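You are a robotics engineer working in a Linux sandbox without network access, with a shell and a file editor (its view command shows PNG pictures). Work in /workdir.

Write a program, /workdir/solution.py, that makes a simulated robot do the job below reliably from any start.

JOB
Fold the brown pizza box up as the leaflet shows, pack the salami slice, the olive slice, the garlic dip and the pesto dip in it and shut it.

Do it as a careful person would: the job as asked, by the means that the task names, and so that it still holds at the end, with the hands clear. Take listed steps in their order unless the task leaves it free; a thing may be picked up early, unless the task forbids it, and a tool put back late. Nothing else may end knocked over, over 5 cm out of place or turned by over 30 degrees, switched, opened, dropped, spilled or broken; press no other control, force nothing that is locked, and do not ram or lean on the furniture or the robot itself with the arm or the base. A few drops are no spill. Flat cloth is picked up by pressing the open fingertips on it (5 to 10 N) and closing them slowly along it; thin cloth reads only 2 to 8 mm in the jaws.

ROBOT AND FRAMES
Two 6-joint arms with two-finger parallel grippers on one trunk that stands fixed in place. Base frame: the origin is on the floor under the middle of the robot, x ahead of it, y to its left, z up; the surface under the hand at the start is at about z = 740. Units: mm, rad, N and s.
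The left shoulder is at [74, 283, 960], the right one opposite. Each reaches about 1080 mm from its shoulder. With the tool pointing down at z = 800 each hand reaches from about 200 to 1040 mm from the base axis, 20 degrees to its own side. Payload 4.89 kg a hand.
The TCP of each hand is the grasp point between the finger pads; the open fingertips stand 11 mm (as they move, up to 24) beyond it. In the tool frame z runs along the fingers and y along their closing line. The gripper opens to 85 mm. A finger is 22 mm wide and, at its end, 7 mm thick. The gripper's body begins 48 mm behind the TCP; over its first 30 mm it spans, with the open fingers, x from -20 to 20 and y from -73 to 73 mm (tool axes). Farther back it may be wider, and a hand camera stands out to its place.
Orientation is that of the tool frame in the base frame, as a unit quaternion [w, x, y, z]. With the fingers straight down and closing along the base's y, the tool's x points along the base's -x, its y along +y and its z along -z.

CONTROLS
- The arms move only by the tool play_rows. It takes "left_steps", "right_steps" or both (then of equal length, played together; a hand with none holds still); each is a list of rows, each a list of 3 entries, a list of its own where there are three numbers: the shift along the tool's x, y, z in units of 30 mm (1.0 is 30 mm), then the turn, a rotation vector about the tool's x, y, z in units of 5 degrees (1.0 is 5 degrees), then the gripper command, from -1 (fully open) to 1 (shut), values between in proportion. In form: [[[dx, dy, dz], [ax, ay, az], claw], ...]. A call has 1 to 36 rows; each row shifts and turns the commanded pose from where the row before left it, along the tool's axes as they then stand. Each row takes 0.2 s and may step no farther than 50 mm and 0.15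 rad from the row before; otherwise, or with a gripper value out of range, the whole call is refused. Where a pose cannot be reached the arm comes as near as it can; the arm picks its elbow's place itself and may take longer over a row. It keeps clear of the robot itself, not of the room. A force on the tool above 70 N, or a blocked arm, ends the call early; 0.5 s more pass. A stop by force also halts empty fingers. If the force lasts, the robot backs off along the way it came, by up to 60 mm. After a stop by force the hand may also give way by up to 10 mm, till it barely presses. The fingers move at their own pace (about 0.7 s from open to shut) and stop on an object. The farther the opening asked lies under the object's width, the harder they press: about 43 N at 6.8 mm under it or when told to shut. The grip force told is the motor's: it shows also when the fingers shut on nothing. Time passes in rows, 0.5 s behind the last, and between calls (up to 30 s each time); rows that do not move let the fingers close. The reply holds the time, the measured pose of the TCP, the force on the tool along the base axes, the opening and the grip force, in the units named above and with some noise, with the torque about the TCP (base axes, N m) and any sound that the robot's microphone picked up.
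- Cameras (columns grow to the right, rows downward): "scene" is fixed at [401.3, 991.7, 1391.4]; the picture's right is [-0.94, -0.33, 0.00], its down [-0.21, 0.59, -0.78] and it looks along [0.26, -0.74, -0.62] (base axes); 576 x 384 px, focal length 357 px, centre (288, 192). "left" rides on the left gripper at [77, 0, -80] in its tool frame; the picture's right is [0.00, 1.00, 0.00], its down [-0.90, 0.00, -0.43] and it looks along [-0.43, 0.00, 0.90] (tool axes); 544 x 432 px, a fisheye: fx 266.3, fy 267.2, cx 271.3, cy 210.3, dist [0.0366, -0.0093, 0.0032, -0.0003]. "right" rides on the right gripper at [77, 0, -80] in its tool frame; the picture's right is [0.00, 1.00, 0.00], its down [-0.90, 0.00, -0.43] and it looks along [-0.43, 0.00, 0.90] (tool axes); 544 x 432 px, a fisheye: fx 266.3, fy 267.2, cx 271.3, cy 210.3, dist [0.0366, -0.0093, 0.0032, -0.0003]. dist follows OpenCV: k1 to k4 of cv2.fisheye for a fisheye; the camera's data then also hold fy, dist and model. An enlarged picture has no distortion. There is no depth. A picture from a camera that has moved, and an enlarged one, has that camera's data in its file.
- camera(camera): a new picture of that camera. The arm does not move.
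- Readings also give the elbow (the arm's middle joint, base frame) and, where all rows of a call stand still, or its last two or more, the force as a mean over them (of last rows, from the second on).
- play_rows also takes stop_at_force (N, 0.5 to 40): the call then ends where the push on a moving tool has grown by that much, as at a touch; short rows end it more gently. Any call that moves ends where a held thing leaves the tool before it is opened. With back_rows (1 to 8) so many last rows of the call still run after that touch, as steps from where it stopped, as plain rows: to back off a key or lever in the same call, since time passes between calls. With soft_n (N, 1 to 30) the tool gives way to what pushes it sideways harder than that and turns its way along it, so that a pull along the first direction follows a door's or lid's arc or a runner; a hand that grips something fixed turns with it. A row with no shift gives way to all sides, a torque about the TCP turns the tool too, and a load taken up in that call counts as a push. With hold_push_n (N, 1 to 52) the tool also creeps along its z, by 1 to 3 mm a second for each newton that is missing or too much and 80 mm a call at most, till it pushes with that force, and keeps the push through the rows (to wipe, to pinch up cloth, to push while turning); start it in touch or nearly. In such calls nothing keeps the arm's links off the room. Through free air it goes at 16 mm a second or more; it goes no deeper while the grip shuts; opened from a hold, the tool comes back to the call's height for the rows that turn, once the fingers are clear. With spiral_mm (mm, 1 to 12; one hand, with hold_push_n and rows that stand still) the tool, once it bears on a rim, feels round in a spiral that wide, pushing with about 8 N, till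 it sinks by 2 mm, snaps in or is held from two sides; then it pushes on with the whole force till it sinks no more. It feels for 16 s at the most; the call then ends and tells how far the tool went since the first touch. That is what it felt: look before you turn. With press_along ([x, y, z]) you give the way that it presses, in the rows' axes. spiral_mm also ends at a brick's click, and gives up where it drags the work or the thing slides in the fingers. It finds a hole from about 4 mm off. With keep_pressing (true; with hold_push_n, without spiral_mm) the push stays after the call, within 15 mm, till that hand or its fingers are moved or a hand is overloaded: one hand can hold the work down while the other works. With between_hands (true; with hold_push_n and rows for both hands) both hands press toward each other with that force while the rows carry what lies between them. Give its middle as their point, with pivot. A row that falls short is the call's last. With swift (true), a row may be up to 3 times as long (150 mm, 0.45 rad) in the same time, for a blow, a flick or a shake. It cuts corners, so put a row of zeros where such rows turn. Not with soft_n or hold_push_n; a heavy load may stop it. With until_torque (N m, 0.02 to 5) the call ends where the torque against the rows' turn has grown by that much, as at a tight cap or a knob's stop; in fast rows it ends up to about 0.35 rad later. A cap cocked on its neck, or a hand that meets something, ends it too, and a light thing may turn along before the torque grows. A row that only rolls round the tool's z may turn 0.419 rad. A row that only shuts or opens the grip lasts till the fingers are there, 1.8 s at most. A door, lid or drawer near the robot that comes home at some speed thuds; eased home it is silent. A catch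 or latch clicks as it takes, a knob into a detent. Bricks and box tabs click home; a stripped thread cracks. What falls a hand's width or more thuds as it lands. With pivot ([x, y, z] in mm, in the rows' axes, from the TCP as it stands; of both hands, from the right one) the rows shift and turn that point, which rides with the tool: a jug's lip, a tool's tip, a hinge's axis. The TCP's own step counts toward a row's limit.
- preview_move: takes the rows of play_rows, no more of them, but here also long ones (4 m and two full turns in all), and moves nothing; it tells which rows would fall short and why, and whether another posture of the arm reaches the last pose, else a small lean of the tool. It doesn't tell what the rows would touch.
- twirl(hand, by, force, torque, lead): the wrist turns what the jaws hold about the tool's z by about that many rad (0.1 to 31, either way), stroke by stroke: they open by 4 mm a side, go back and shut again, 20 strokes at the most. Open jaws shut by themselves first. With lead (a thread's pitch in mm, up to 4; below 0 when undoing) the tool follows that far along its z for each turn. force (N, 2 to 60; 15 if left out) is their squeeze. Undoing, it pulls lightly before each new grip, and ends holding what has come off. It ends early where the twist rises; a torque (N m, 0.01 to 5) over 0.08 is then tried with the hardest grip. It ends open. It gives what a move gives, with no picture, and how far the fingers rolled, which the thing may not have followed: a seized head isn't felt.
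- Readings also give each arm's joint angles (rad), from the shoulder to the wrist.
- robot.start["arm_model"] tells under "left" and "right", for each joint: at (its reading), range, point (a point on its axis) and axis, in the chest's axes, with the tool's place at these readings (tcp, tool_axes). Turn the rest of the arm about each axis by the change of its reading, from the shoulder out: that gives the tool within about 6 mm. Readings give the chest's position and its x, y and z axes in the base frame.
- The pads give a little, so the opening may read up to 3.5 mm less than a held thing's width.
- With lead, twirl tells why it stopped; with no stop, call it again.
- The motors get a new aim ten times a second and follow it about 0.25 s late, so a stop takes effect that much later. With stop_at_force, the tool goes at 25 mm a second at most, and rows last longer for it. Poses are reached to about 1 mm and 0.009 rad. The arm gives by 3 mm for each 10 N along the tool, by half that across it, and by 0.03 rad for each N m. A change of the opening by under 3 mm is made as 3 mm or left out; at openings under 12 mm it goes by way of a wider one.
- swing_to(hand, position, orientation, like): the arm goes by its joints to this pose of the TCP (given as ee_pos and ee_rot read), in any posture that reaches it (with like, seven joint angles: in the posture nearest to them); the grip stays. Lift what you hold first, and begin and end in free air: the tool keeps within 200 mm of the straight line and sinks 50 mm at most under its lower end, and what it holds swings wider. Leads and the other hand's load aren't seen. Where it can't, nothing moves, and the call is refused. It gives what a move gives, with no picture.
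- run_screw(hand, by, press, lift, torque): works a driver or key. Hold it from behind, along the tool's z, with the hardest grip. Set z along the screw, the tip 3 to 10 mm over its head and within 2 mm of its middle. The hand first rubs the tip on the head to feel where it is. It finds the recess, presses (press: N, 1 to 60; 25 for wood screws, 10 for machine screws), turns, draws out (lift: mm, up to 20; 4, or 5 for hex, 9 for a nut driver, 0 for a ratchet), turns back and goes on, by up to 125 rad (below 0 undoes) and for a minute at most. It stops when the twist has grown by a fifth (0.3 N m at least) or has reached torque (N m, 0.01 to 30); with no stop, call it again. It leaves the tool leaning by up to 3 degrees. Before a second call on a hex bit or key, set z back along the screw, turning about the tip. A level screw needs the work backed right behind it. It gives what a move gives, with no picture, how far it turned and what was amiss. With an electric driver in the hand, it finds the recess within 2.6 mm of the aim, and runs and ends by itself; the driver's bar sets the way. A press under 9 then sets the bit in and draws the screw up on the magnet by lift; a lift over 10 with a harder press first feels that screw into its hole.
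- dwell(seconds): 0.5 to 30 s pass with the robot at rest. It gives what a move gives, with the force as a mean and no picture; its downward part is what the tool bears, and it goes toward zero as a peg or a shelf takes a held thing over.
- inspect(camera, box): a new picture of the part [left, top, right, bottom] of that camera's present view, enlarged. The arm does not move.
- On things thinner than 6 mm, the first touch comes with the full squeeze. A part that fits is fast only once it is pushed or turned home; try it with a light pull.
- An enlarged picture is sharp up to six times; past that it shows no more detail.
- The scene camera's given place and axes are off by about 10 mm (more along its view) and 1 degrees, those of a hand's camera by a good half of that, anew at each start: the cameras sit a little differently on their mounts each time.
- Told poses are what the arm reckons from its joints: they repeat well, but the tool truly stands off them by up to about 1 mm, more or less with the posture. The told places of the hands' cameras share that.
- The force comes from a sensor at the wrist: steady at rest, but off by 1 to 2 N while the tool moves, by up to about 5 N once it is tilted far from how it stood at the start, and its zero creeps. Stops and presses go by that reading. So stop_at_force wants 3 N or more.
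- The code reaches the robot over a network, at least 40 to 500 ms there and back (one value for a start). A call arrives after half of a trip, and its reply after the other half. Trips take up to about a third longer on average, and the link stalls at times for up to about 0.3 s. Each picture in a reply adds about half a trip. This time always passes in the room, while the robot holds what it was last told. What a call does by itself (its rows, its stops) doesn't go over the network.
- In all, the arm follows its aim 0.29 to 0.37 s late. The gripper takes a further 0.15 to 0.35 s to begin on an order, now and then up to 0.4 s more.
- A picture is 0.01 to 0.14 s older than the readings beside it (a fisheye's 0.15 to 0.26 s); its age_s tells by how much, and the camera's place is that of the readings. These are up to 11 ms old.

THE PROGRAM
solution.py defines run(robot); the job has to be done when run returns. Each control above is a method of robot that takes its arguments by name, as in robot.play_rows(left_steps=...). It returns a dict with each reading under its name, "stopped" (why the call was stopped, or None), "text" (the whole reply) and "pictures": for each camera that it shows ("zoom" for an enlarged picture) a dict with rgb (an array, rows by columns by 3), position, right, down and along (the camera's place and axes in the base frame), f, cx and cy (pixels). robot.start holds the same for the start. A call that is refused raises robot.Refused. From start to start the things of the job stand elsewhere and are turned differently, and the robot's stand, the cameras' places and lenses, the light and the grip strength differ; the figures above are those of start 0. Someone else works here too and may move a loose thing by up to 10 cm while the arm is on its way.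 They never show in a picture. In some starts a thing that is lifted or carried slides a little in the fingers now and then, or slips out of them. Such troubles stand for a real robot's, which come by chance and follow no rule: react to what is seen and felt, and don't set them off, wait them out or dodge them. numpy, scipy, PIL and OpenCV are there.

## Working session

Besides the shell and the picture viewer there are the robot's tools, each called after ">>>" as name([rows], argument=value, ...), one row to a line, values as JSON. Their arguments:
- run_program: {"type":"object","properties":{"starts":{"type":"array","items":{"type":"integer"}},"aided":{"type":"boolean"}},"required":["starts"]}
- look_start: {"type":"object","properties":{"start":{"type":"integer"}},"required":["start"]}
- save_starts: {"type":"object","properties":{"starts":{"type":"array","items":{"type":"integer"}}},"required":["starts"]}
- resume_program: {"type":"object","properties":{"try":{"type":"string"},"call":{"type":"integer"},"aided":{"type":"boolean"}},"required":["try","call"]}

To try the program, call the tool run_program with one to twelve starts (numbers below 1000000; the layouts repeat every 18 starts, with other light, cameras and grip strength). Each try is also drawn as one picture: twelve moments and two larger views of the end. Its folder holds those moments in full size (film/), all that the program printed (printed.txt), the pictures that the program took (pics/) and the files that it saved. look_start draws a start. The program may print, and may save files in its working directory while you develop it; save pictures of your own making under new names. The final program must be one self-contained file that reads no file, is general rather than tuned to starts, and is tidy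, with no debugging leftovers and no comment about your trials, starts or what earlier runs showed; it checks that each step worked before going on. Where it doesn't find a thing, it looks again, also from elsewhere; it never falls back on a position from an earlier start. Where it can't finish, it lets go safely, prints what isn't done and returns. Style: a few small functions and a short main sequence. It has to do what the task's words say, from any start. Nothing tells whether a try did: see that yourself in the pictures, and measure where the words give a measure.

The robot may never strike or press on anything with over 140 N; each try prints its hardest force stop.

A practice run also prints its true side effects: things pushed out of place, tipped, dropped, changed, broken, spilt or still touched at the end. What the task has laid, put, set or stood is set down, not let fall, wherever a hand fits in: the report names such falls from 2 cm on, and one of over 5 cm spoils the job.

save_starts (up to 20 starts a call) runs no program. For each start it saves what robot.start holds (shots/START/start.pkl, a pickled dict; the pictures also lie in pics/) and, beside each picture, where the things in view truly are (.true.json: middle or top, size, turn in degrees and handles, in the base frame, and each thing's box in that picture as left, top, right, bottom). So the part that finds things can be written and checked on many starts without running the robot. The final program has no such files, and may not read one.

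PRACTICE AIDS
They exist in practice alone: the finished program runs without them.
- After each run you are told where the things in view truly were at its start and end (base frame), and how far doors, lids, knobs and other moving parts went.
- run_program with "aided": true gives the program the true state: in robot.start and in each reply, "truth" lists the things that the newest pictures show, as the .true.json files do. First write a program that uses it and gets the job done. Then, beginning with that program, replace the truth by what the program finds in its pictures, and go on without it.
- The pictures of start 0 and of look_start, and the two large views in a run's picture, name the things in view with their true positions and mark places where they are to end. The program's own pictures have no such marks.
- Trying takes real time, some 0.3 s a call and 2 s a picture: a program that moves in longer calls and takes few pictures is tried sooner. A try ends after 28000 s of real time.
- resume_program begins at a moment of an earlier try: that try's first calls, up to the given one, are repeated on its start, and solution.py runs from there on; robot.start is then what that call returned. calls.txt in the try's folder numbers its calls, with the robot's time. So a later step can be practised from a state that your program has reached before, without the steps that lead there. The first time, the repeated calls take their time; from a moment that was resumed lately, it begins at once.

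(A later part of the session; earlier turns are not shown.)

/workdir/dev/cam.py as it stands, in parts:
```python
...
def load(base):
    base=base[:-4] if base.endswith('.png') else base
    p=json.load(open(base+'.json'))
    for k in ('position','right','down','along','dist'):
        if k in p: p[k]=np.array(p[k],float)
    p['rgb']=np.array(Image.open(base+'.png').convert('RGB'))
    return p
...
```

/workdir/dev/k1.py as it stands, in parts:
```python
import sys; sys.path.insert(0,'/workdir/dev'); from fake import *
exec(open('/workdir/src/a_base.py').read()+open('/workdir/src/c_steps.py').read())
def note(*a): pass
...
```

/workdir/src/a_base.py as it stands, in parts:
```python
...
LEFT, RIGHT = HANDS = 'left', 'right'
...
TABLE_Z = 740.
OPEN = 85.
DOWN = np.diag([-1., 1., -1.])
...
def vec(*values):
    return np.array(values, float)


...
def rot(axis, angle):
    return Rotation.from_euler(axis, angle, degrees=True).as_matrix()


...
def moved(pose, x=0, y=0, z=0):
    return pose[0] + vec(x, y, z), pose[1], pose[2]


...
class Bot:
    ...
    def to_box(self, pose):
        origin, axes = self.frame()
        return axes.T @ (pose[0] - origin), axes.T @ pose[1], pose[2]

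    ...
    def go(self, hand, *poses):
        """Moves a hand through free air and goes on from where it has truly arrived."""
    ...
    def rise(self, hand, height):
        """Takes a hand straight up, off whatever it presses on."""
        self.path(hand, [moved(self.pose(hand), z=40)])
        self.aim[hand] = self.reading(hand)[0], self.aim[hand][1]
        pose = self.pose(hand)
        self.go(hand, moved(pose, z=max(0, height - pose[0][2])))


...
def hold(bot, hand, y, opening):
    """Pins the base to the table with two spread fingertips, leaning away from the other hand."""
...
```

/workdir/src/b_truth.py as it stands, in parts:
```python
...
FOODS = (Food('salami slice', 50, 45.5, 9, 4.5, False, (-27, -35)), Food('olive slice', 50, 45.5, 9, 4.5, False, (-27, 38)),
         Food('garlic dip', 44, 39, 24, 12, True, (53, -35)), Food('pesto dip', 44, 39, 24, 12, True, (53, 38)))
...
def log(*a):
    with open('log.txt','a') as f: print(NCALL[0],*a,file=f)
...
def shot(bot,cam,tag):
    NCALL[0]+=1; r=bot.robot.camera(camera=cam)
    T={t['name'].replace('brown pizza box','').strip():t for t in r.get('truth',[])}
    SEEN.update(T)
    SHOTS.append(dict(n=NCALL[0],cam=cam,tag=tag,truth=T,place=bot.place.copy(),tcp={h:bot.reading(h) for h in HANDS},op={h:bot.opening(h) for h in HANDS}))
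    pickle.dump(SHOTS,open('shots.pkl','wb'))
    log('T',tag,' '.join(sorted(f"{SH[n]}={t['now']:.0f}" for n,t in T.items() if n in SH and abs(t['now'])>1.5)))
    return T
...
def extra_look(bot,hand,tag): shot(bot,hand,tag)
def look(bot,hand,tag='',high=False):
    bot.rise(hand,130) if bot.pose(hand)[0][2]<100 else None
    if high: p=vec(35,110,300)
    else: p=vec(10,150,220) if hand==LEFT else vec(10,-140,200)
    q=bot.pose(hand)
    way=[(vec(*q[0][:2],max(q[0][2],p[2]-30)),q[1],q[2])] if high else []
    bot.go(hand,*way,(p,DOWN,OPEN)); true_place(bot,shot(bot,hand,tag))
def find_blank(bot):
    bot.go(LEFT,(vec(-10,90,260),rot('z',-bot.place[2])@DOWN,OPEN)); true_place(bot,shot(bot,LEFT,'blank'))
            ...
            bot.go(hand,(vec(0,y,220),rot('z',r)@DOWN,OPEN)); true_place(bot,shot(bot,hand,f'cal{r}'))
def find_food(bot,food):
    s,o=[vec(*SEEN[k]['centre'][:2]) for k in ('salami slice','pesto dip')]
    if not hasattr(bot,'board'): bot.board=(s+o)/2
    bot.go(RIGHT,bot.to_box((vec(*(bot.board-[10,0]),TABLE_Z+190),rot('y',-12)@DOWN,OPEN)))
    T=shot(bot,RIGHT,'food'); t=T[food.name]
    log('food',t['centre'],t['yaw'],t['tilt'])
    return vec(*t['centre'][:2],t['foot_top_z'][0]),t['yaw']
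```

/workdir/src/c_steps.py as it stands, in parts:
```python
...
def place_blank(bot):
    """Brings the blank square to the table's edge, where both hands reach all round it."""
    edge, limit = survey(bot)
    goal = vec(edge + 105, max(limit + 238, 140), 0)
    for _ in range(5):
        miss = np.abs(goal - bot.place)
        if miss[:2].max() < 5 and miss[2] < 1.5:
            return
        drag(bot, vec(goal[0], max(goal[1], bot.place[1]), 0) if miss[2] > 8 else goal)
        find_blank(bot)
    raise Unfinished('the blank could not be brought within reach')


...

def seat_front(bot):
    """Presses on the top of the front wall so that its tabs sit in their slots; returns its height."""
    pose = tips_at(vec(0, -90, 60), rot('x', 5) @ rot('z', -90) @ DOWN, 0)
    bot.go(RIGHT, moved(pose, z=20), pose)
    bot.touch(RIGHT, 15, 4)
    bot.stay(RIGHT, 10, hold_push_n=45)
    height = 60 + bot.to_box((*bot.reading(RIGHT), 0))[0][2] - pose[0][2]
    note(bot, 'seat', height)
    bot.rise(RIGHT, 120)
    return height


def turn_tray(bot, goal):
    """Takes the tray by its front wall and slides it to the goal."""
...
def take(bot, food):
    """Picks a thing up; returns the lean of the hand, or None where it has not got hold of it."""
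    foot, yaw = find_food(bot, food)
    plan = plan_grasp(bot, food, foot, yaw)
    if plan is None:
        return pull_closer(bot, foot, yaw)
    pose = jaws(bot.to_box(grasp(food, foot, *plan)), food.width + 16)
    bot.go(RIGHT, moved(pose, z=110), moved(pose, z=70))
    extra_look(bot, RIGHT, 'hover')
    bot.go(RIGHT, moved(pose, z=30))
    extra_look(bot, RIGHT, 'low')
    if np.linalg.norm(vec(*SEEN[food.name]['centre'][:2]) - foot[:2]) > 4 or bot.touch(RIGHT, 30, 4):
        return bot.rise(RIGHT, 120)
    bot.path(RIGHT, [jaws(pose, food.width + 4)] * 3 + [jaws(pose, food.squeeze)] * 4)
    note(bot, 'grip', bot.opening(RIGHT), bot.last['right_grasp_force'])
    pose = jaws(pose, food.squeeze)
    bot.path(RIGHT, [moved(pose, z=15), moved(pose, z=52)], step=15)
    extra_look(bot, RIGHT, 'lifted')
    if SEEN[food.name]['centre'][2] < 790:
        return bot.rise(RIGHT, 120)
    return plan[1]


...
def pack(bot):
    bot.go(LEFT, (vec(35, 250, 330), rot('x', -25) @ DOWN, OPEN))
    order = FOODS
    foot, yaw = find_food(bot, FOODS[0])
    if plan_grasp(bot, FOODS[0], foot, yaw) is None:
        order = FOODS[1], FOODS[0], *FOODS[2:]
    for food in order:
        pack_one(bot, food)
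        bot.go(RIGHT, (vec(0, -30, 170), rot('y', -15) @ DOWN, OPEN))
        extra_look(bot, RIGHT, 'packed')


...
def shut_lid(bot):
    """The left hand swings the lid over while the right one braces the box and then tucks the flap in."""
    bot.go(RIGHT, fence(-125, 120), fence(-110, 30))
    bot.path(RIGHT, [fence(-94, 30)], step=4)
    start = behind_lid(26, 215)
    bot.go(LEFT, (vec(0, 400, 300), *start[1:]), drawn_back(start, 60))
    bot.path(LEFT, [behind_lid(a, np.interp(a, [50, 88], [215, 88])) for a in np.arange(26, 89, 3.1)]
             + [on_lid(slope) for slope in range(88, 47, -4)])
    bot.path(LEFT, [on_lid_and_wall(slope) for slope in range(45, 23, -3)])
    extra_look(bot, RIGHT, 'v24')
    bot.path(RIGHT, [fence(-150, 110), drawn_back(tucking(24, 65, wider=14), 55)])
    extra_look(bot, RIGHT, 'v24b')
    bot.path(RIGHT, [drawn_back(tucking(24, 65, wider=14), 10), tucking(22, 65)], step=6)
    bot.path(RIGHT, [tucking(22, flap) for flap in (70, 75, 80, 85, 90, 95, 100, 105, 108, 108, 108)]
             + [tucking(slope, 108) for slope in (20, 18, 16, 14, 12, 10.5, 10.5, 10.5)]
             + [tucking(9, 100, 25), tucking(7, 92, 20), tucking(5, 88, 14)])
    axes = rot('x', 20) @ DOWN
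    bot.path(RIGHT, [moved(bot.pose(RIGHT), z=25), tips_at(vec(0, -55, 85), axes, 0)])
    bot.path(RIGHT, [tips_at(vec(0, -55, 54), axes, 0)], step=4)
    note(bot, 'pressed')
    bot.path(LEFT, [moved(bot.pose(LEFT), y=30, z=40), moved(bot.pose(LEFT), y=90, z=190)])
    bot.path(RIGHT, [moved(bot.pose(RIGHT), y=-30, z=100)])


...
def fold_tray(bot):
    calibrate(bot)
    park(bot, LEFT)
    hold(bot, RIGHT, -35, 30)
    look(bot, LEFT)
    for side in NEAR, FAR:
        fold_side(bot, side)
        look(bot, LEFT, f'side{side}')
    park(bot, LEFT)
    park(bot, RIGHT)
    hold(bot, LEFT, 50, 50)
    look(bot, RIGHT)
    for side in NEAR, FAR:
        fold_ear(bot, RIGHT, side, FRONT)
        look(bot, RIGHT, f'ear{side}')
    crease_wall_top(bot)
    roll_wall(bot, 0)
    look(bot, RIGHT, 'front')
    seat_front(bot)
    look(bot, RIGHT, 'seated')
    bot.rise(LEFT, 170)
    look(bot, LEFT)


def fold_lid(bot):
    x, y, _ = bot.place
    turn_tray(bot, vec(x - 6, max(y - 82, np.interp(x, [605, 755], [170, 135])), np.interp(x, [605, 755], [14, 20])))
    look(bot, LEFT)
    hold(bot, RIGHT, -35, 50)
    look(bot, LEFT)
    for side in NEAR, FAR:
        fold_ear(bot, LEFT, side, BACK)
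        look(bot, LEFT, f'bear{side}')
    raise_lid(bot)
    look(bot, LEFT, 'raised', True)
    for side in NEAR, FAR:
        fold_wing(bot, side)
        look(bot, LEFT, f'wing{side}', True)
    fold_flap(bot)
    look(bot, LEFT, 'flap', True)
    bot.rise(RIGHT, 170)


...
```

View /workdir/dev/m.png

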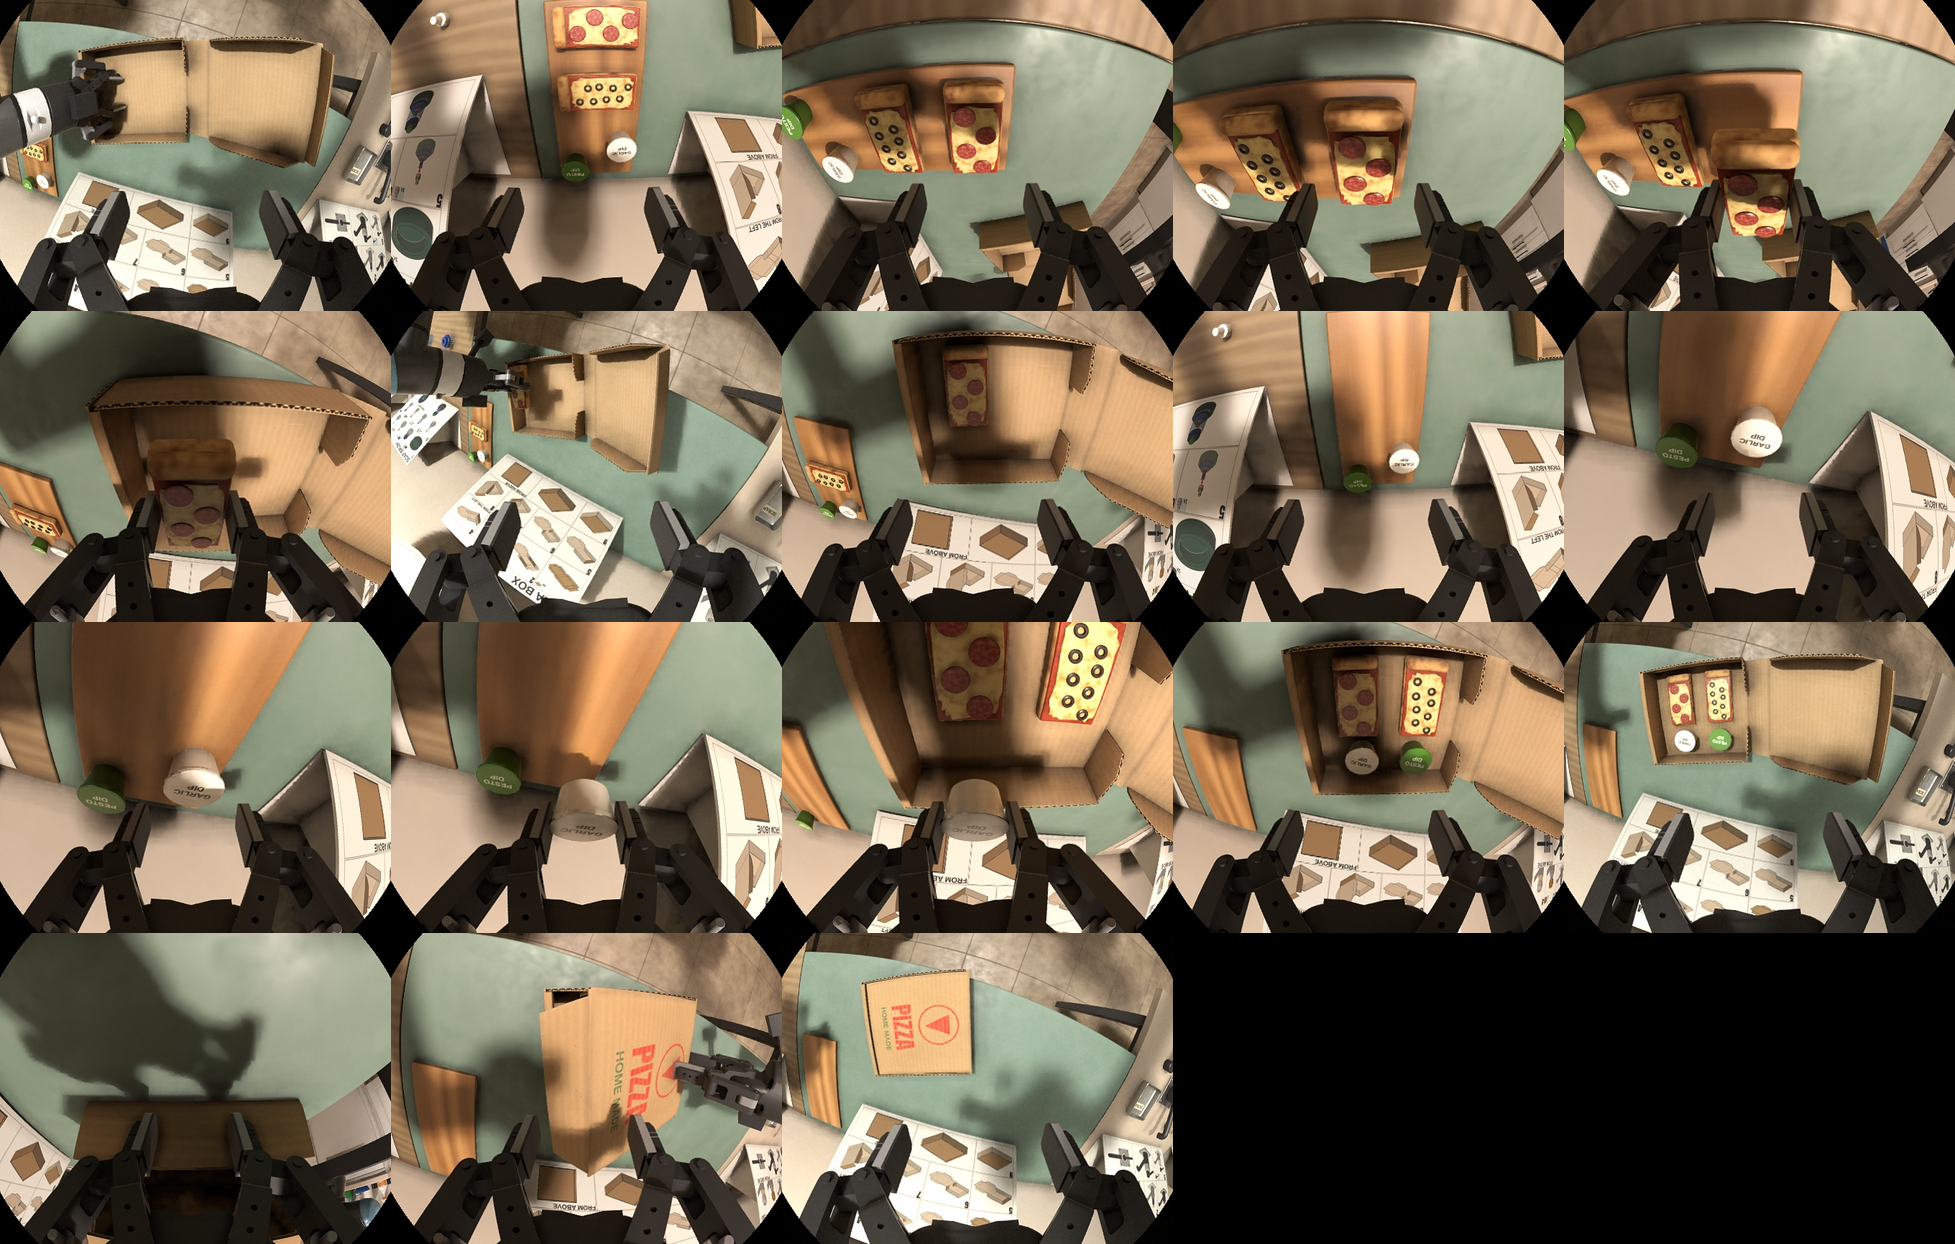

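View /workdir/dev/sheet_right1.png

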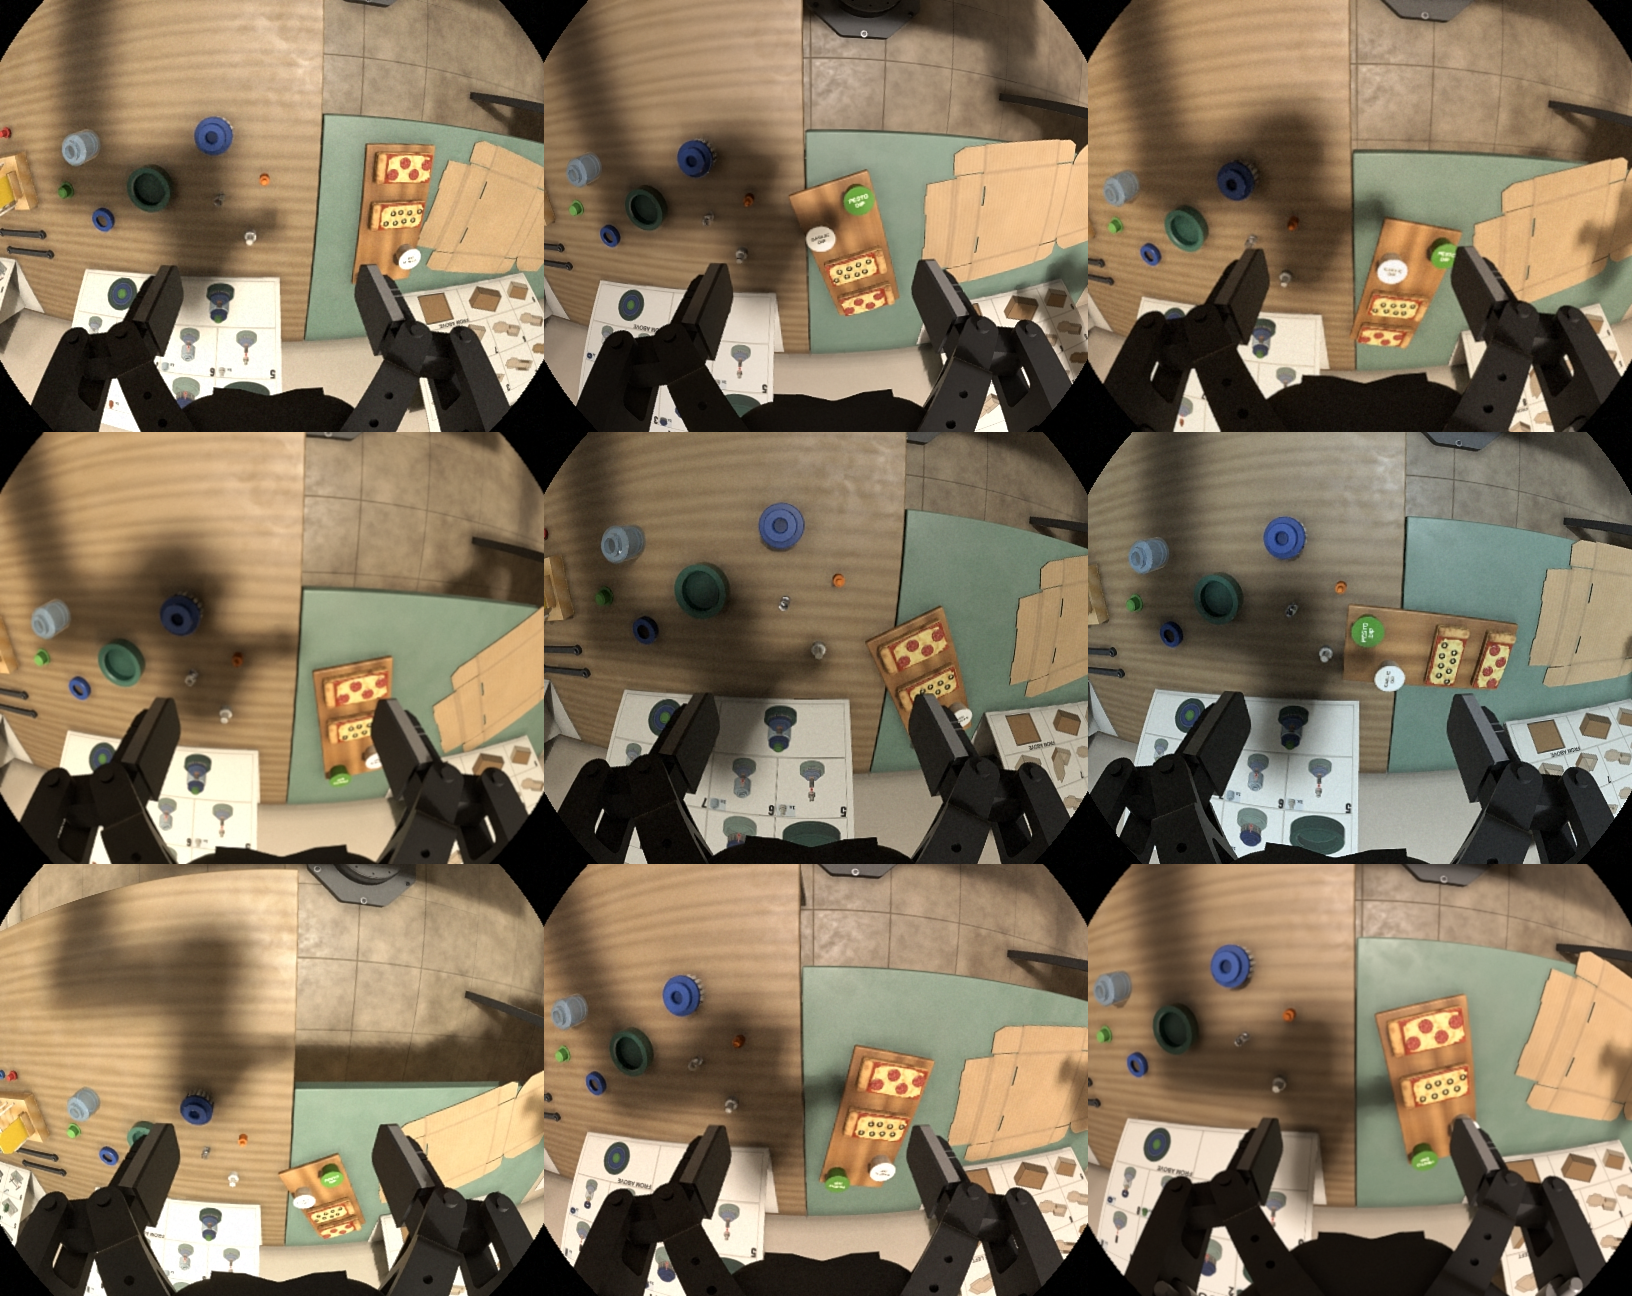

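```bash
cd /workdir && python3 - <<'E'
import pickle,numpy as np
for s in range(18):
    d=pickle.load(open(f'shots/{s}/start.pkl','rb'))
    print(s,np.round(d['left_ee_pos']),np.round(d['left_ee_rot'],2),np.round(d['right_ee_pos']),np.round(d['right_ee_rot'],2))
print({k:v for k,v in d['pictures']['left'].items() if k!='rgb'})
E
grep -h "   at" runs/045_start8/log.txt | tr '\n' ' '; echo; grep -h "   at" runs/045_start1/log.txt | tr '\n' ' '
```

```text
0 [ 572.  338. 1003.] [ 0. -0.  1.  0.] [ 720. -251.  985.] [0. 0. 1. 0.]
1 [646. 207. 984.] [0. 0. 1. 0.] [ 669. -348. 1049.] [0. 0. 1. 0.]
2 [ 585.  154. 1001.] [ 0.  0.  1. -0.] [ 594. -346. 1065.] [0. 0. 1. 0.]
3 [ 615.  185. 1046.] [0. 0. 1. 0.] [ 634. -333. 1035.] [0. 0. 1. 0.]
4 [ 643.  283. 1051.] [0. 0. 1. 0.] [ 636. -287.  998.] [0. 0. 1. 0.]
5 [ 534.  170. 1054.] [ 0. -0.  1.  0.] [ 694. -369. 1061.] [ 0. -0.  1. -0.]
6 [546. 126. 994.] [0. 0. 1. 0.] [ 517. -214. 1081.] [-0.  0.  1.  0.]
7 [526. 192. 976.] [-0.  0.  1.  0.] [ 570. -256.  976.] [0. 0. 1. 0.]
8 [595. 262. 991.] [0. 0. 1. 0.] [ 627. -254. 1047.] [0. 0. 1. 0.]
9 [ 683.  262. 1056.] [0. 0. 1. 0.] [ 699. -398. 1045.] [0. 0. 1. 0.]
10 [713. 275. 996.] [ 0. -0.  1.  0.] [ 522. -206. 1032.] [0. 0. 1. 0.]
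11 [ 633.  174. 1009.] [0. 0. 1. 0.] [ 594. -262.  998.] [0. 0. 1. 0.]
12 [541. 378. 995.] [0. 0. 1. 0.] [ 640. -207. 1000.] [0. 0. 1. 0.]
13 [597. 298. 986.] [ 0. -0.  1.  0.] [ 648. -334. 1012.] [0. 0. 1. 0.]
14 [635. 200. 976.] [ 0. -0.  1.  0.] [ 633. -383. 1031.] [ 0. -0.  1. -0.]
15 [ 596.  202. 1066.] [0. 0. 1. 0.] [ 518. -352. 1037.] [0. 0. 1. 0.]
16 [593. 326. 991.] [ 0. -0.  1.  0.] [ 614. -149. 1004.] [0. 0. 1. 0.]
17 [544. 135. 998.] [0. 0. 1. 0.] [ 603. -309.  992.] [0. 0. 1. 0.]
{'position': array([ 466.9,  135.2, 1079.3]), 'right': array([-1.5e-03,  1.0e+00, -8.0e-04]), 'down': array([0.9024, 0.0017, 0.4308]), 'along': array([ 4.308e-01, -1.000e-04, -9.024e-01]), 'f': 266.3, 'cx': 271.3, 'cy': 210.3, 'fy': 267.2, 'dist': array([ 0.0366, -0.0093,  0.0032, -0.0003]), 'model': 'fisheye', 'age_s': 0.23}
0    at (773.9 219.1 10.6) 2    at (774.0 219.2 10.7) 9    at (722.4 219.4 3.2) 16    at (708.2 184.2 0.0) 23    at (706.4 179.6 -0.3) 28    at (706.4 179.6 -0.3) 30    at (706.4 179.6 -0.3) 32    at (706.4 179.6 -0.3) 37    at (706.3 179.4 -0.2) 39    at (706.3 179.4 -0.2) 41    at (706.3 179.4 -0.2) 49    at (706.4 179.6 -0.3) 56    at (709.2 179.8 -0.5) 63    at (708.4 180.2 -0.2) 75    at (708.6 180.3 -0.2) 81    at (710.6 181.6 0.3) 87    at (711.3 181.6 0.4) 103    at (712.2 182.0 0.0) 110    at (712.2 182.0 0.0) 115    at (712.2 181.8 0.1) 120    at (705.9 146.0 18.1) 125    at (706.1 146.0 17.9) 131    at (706.9 146.0 18.1) 137    at (706.9 146.0 18.1) 143    at (707.9 146.2 18.0) 155    at (710.1 147.2 17.8) 167    at (710.7 146.8 18.3) 174    at (710.7 146.8 18.3) 266    at (711.8 141.1 19.0) 286    at (711.7 140.7 19.0) 
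0    at (809.1 127.9 1.8) 2    at (809.1 127.8 1.8) 9    at (765.2 137.6 -1.1) 16    at (756.2 139.4 0.0) 21    at (756.1 139.4 0.0) 23    at (756.1 139.4 0.0) 25    at (756.1 139.4 0.0) 30    at (756.0 139.4 -0.1) 32    at (756.0 139.4 -0.1) 34    at (756.0 139.4 -0.1) 42    at (756.2 139.6 -0.1) 49    at (760.2 139.8 -0.5) 56    at (759.6 140.4 -0.2) 68    at (759.6 140.3 -0.2) 74    at (761.2 140.8 0.1) 80    at (761.6 140.9 0.2) 98    at (762.6 140.6 -0.3) 105    at (762.6 140.6 -0.3) 110    at (762.6 140.5 -0.2) 115    at (756.5 135.0 19.5) 120    at (756.7 135.0 19.6) 126    at (757.1 135.2 19.7) 132    at (757.9 135.2 19.9) 138    at (758.9 135.2 19.9) 150    at (761.1 135.2 19.7) 162    at (761.9 135.2 19.9) 169    at (761.9 135.4 20.0) 260    at (762.7 130.0 21.0) 280    at (763.3 128.3 20.9) 
```

```bash
cd /workdir && python3 - <<'E'
s=open('src/c_steps.py').read()
s=s.replace('''    look(bot, LEFT, 'raised', True)
    for side''','''    look(bot, LEFT, 'raised', True)
    if bot.place[0] < 640:
        bot.rise(RIGHT, 120)
        turn_tray(bot, vec(655, *bot.place[1:]))
        hold(bot, RIGHT, -35, 50)
        look(bot, LEFT, 'raised', True)
    for side''')
s=s.replace('''    bot.go(RIGHT, moved(pose, z=110), moved(pose, z=70))
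    extra_look(bot, RIGHT, 'hover')
    bot.go(RIGHT, moved(pose, z=30))
''','''    bot.go(RIGHT, moved(pose, z=110), moved(pose, z=32))
''')
s=s.replace('''    order = FOODS
    foot, yaw = find_food(bot, FOODS[0])
''','''    overview(bot)
    order = FOODS
    t = SEEN[FOODS[0].name]; foot, yaw = vec(*t['centre'][:2], 750), t['yaw']
''')
s=s.replace('''        bot.go(RIGHT, (vec(0, -30, 170), rot('y', -15) @ DOWN, OPEN))
        extra_look(bot, RIGHT, 'packed')
''','''        extra_look(bot, RIGHT, 'packed')
''')
s=s.replace('''    extra_look(bot, RIGHT, 'v24')
''','').replace('''    extra_look(bot, RIGHT, 'v24b')
''','')
s=s.replace('''    look(bot, RIGHT, 'front')
    seat_front(bot)
''','''    seat_front(bot)
''')
open('src/c_steps.py','w').write(s)
s=open('src/b_truth.py').read()
a=s.index('def find_food')
s=s[:a]+'''def overview(bot):
    for x in (70,250):
        bot.go(RIGHT,bot.to_box((vec(bot.edge+x,bot.place[1]-330,TABLE_Z+240),rot('y',-8)@DOWN,OPEN))); shot(bot,RIGHT,'overview')
def find_food(bot,food):
    c=vec(*SEEN[food.name]['centre'][:2]); b=np.degrees(np.arctan2(c[1]+420,c[0]-60))
    axes=rot('z',b)@rot('y',-15)@DOWN
    bot.go(RIGHT,bot.to_box((vec(*c,TABLE_Z+10)-axes[:,2]*160,axes,OPEN)))
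    T=shot(bot,RIGHT,'food'); t=T[food.name]
    log('food',food.name,t['centre'],t['yaw'],t['tilt'])
    return vec(*t['centre'][:2],t['foot_top_z'][0]),t['yaw']
'''
s=s.replace("    find_blank(bot)\n    s,o","    find_blank(bot); bot.edge=edge\n    bot.go(RIGHT,bot.to_box((vec(edge+70,bot.place[1]-300,TABLE_Z+260),DOWN,OPEN))); shot(bot,RIGHT,'survey')\n    s,o")
open('src/b_truth.py','w').write(s)
E
cat src/a_base.py src/b_truth.py src/c_steps.py > solution.py; python3 -c "import ast;ast.parse(open('solution.py').read())"
```

```text
(no output)
```

>>> run_program(starts=[2,4,5,6,7,9,11,13,16,28,35,18], aided=true)

```text
start 2: the program ran to its end; ended at 694 s after 264 calls; force stops 0; side effects: none; picture: runs/048_start2/film.png
truly, at the start (base frame, mm): brown pizza box middle [755.0, 115.0, 741.0], turned -9.0 degrees; salami slice middle [907.0, -225.0, 760.0], turned 86.0 degrees; brown pizza box inside top [755.0, 117.0, 743.0], turned -9.0 degrees; olive slice middle [826.0, -219.0, 760.0], turned 86.0 degrees; garlic dip middle [740.0, -247.0, 763.0], turned 86.0 degrees; pesto dip middle [705.0, -175.0, 763.0], turned 86.0 degrees; brown pizza box left side middle [639.0, 134.0, 741.0], turned to 0.0 degrees (shut 90.0, open 0.0); brown pizza box left back ear middle [659.0, 253.0, 741.0], turned to 0.0 degrees (shut 90.0, open 0.0); brown pizza box left front ear middle [620.0, 13.0, 741.0], turned to -0.0 degrees (shut 90.0, open 0.0); brown pizza box back wall middle [774.0, 235.0, 741.0], turned to -0.0 degrees (shut 90.0, open 0.0); bristle head middle [628.0, -475.0, 759.0], turned -90.0 degrees; soap valve middle [698.0, -405.0, 752.0], turned -90.0 degrees; brown pizza box front wall middle [735.0, -5.0, 741.0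], turned to -0.0 degrees (shut 90.0, open 0.0); brown pizza box wall top middle [731.0, -33.0, 741.0], turned to -0.0 degrees (shut 90.0, open 0.0); brown pizza box left lid wing middle [688.0, 371.0, 741.0], turned to 0.0 degrees (shut 90.0, open 0.0); pump spring middle [728.0, -475.0, 753.0], turned -90.0 degrees
truly, at the end (base frame, mm): brown pizza box inside top [713.0, 144.0, 743.0], turned 19.0 degrees; brown pizza box wall top middle [743.0, 54.0, 792.0], turned to 87.4 degrees (shut 90.0, open 0.0); brown pizza box front wall middle [745.0, 50.0, 767.0], turned to 89.4 degrees (shut 90.0, open 0.0); brown pizza box lid flap middle [741.0, 61.0, 771.0], turned to 87.2 degrees (shut 90.0, open 0.0); brown pizza box inner wall middle [742.0, 57.0, 767.0], turned to 91.8 degrees (shut 90.0, open 0.0); serving board middle [808.0, -217.0, 745.0], turned 86.0 degrees; brown pizza box lid middle [711.0, 149.0, 792.0], turned to 92.5 degrees (shut 90.0, open 0.0); brown pizza box back wall middle [681.0, 234.0, 767.0], turned to 87.5 degrees (shut 90.0, open 0.0); brown pizza box left lid wing middle [631.0, 118.0, 772.0], turned to 94.0 degrees (shut 90.0, open 0.0); brown pizza box left side middle [627.0, 112.0, 767.0], turned to 89.9 degrees (shut 90.0, open 0.0); brown pizza box right side middle [800.0, 172.0, 767.0], turned to 89.5 degrees (shut 90.0, open 0.0); soap valve middle [698.0, -405.0, 752.0], turned -90.0 degrees; leaflet middle [1023.0, 150.0, 885.0], turned -92.0 degrees
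truly, parts that move: brown pizza box left side turns from 90 (shut) to 0 (open) degrees: 0 at the start, 0 to 139.5 on the way, 89.9 at the end; brown pizza box left back ear turns from 90 (shut) to 0 (open) degrees: 0 at the start, -10.2 to 143 on the way, 89.4 at the end; brown pizza box left front ear turns from 90 (shut) to 0 (open) degrees: -0 at the start, -10.3 to 145.3 on the way, 89.6 at the end; brown pizza box back wall turns from 90 (shut) to 0 (open) degrees: -0 at the start, -0 to 90.5 on the way, 87.5 at the end; brown pizza box front wall turns from 90 (shut) to 0 (open) degrees: -0 at the start, -0.1 to 90.6 on the way, 89.4 at the end; brown pizza box wall top turns from 90 (shut) to 0 (open) degrees: -0 at the start, -0 to 97.4 on the way, 87.4 at the end; brown pizza box left lid wing turns from 90 (shut) to 0 (open) degrees: 0 at the start, -0.5 to 157.7 on the way, 94 at the end; brown pizza box right back ear turns from 90 (shut) to 0 (open) degrees: 0 at the start, -7.3 to 142.9 on the way, 89.4 at the end

start 4: the program ran to its end; ended at 707 s after 265 calls; force stops 0; side effects: none; picture: runs/048_start4/film.png
truly, at the start (base frame, mm): brown pizza box middle [730.0, 234.0, 741.0], turned -3.0 degrees; salami slice middle [834.0, -69.0, 760.0], turned 98.0 degrees; brown pizza box inside top [730.0, 236.0, 743.0], turned -3.0 degrees; olive slice middle [753.0, -81.0, 760.0], turned 98.0 degrees; garlic dip middle [676.0, -128.0, 763.0], turned 98.0 degrees; pesto dip middle [627.0, -64.0, 763.0], turned 98.0 degrees; soap valve middle [648.0, -305.0, 752.0], turned -90.0 degrees; bristle head middle [578.0, -375.0, 759.0], turned -90.0 degrees; pump spring middle [678.0, -375.0, 753.0], turned -90.0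 degrees; pump piston middle [748.0, -330.0, 754.0], turned -90.0 degrees; brown pizza box left side middle [614.0, 240.0, 741.0], turned to 0.0 degrees (shut 90.0, open 0.0); brown pizza box left back ear middle [620.0, 361.0, 741.0], turned to 0.0 degrees (shut 90.0, open 0.0); brush stand middle [658.0, -490.0, 751.0], turned -90.0 degrees; brown pizza box back wall middle [737.0, 356.0, 741.0], turned to -0.0 degrees (shut 90.0, open 0.0); serving board middle [736.0, -84.0, 745.0], turned 98.0 degrees; brown pizza box left front ear middle [608.0, 118.0, 741.0], turned to -0.0 degrees (shut 90.0, open 0.0)
truly, at the end (base frame, mm): brown pizza box middle [660.0, 157.0, 741.0], turned 17.0 degrees; salami slice middle [645.0, 118.0, 753.0], turned 17.0 degrees; brown pizza box inside top [660.0, 159.0, 743.0], turned 17.0 degrees; olive slice middle [623.0, 192.0, 753.0], turned 17.0 degrees; garlic dip middle [721.0, 143.0, 756.0], turned 90.0 degrees; pesto dip middle [698.0, 214.0, 756.0], turned 83.0 degrees; brown pizza box lid flap middle [629.0, 257.0, 969.0], turned to 66.2 degrees (shut 90.0, open 0.0); brown pizza box lid middle [623.0, 279.0, 870.0], turned to 45.0 degrees (shut 90.0, open 0.0); brown pizza box right lid wing middle [712.0, 286.0, 872.0], turned to 87.9 degrees (shut 90.0, open 0.0); brown pizza box left lid wing middle [546.0, 234.0, 872.0], turned to 91.2 degrees (shut 90.0, open 0.0); serving board middle [736.0, -84.0, 745.0], turned 98.0 degrees; brown pizza box wall top middle [688.0, 68.0, 792.0], turned to 88.8 degrees (shut 90.0, open 0.0); brown pizza box front wall middle [689.0, 65.0, 767.0], turned to 89.4 degrees (shut 90.0, open 0.0); brown pizza box inner wall middle [687.0, 72.0, 767.0], turned to 90.3 degrees (shut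 90.0, open 0.0); brown pizza box right back ear middle [693.0, 267.0, 767.0], turned to 86.5 degrees (shut 90.0, open 0.0); brown pizza box back wall middle [627.0, 266.0, 760.0], turned to 47.3 degrees (shut 90.0, open 0.0)
truly, parts that move: brown pizza box left side turns from 90 (shut) to 0 (open) degrees: 0 at the start, 0 to 139.3 on the way, 90.2 at the end; brown pizza box left back ear turns from 90 (shut) to 0 (open) degrees: 0 at the start, -9.9 to 144.5 on the way, 90 at the end; brown pizza box back wall turns from 90 (shut) to 0 (open) degrees: -0 at the start, -0.1 to 90.5 on the way, 47.3 at the end; brown pizza box left front ear turns from 90 (shut) to 0 (open) degrees: -0 at the start, -9.9 to 142.4 on the way, 89.6 at the end; brown pizza box right back ear turns from 90 (shut) to 0 (open) degrees: 0 at the start, -6 to 143.2 on the way, 86.5 at the end; brown pizza box lid turns from 90 (shut) to 0 (open) degrees: 0 at the start, -0.5 to 76.2 on the way, 45 at the end; brown pizza box right side turns from 90 (shut) to 0 (open) degrees: 0 at the start, 0 to 137.5 on the way, 89.6 at the end; brown pizza box inner wall turns from 90 (shut) to 0 (open) degrees: 0 at the start, 0 to 108.7 on the way, 90.3 at the end

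start 5: the program ran to its end; ended at 641 s after 264 calls; force stops 0; side effects: none; picture: runs/048_start5/film.png
truly, at the start (base frame, mm): brown pizza box middle [804.0, 150.0, 741.0], turned -6.0 degrees; salami slice middle [952.0, -218.0, 760.0], turned 77.0 degrees; brown pizza box inside top [804.0, 152.0, 743.0], turned -6.0 degrees; olive slice middle [873.0, -199.0, 760.0], turned 77.0 degrees; garlic dip middle [784.0, -215.0, 763.0], turned 77.0 degrees; pesto dip middle [760.0, -138.0, 763.0], turned 77.0 degrees; soap valve middle [748.0, -405.0, 752.0], turned -90.0 degrees; bristle head middle [678.0, -475.0, 759.0], turned -90.0 degrees; pump spring middle [778.0, -475.0, 753.0], turned -90.0 degrees; brown pizza box left side middle [688.0, 162.0, 741.0], turned to 0.0 degrees (shut 90.0, open 0.0); pump piston middle [848.0, -430.0, 754.0], turned -90.0 degrees; brown pizza box left front ear middle [676.0, 40.0, 741.0], turned to -0.0 degrees (shut 90.0, open 0.0); brown pizza box left back ear middle [700.0, 282.0, 741.0], turned to 0.0 degrees (shut 90.0, open 0.0); brush stand middle [758.0, -590.0, 751.0], turned -90.0 degrees; serving board middle [855.0, -195.0, 745.0], turned 77.0 degrees; brown pizza box front wall middle [792.0, 29.0, 741.0], turned to -0.0 degrees (shut 90.0, open 0.0)
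truly, at the end (base frame, mm): brown pizza box inside top [762.0, 131.0, 743.0], turned 21.0 degrees; brown pizza box wall top middle [797.0, 42.0, 792.0], turned to 87.0 degrees (shut 90.0, open 0.0); serving board middle [855.0, -195.0, 745.0], turned 77.0 degrees; brown pizza box front wall middle [798.0, 39.0, 767.0], turned to 89.4 degrees (shut 90.0, open 0.0); brown pizza box lid flap middle [794.0, 50.0, 772.0], turned to 87.3 degrees (shut 90.0, open 0.0); brown pizza box inner wall middle [795.0, 45.0, 767.0], turned to 92.2 degrees (shut 90.0, open 0.0); brown pizza box lid middle [760.0, 136.0, 792.0], turned to 92.3 degrees (shut 90.0, open 0.0); brown pizza box back wall middle [727.0, 220.0, 767.0], turned to 87.4 degrees (shut 90.0, open 0.0); brown pizza box left lid wing middle [681.0, 101.0, 772.0], turned to 92.0 degrees (shut 90.0, open 0.0); brown pizza box left side middle [678.0, 96.0, 767.0], turned to 90.7 degrees (shut 90.0, open 0.0); brown pizza box right side middle [848.0, 162.0, 767.0], turned to 90.5 degrees (shut 90.0, open 0.0); soap valve middle [748.0, -405.0, 752.0], turned -90.0 degrees; pump piston middle [848.0, -430.0, 754.0], turned -90.0 degrees; leaflet middle [1070.0, 138.0, 885.0], turned -91.0 degrees; pump spring middle [778.0, -475.0, 753.0], turned -90.0 degrees; bristle head middle [678.0, -475.0, 759.0], turned -90.0 degrees
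truly, parts that move: brown pizza box left side turns from 90 (shut) to 0 (open) degrees: 0 at the start, 0 to 139.3 on the way, 90.7 at the end; brown pizza box left front ear turns from 90 (shut) to 0 (open) degrees: -0 at the start, -9.9 to 141.8 on the way, 89.6 at the end; brown pizza box left back ear turns from 90 (shut) to 0 (open) degrees: 0 at the start, -9.9 to 144.8 on the way, 89.5 at the end; brown pizza box front wall turns from 90 (shut) to 0 (open) degrees: -0 at the start, -0.1 to 90.6 on the way, 89.4 at the end; brown pizza box back wall turns from 90 (shut) to 0 (open) degrees: -0 at the start, -0 to 90.5 on the way, 87.4 at the end; brown pizza box right back ear turns from 90 (shut) to 0 (open) degrees: 0 at the start, -7.2 to 144.1 on the way, 89.5 at the end; brown pizza box lid turns from 90 (shut) to 0 (open) degrees: 0 at the start, -0.5 to 92.3 on the way, 92.3 at the end; brown pizza box right side turns from 90 (shut) to 0 (open) degrees: 0 at the start, 0 to 138.1 on the way, 90.5 at the end

start 6: the program ran to its end; ended at 84 s after 39 calls; force stops 0; side effects: none; picture: runs/048_start6/film.png
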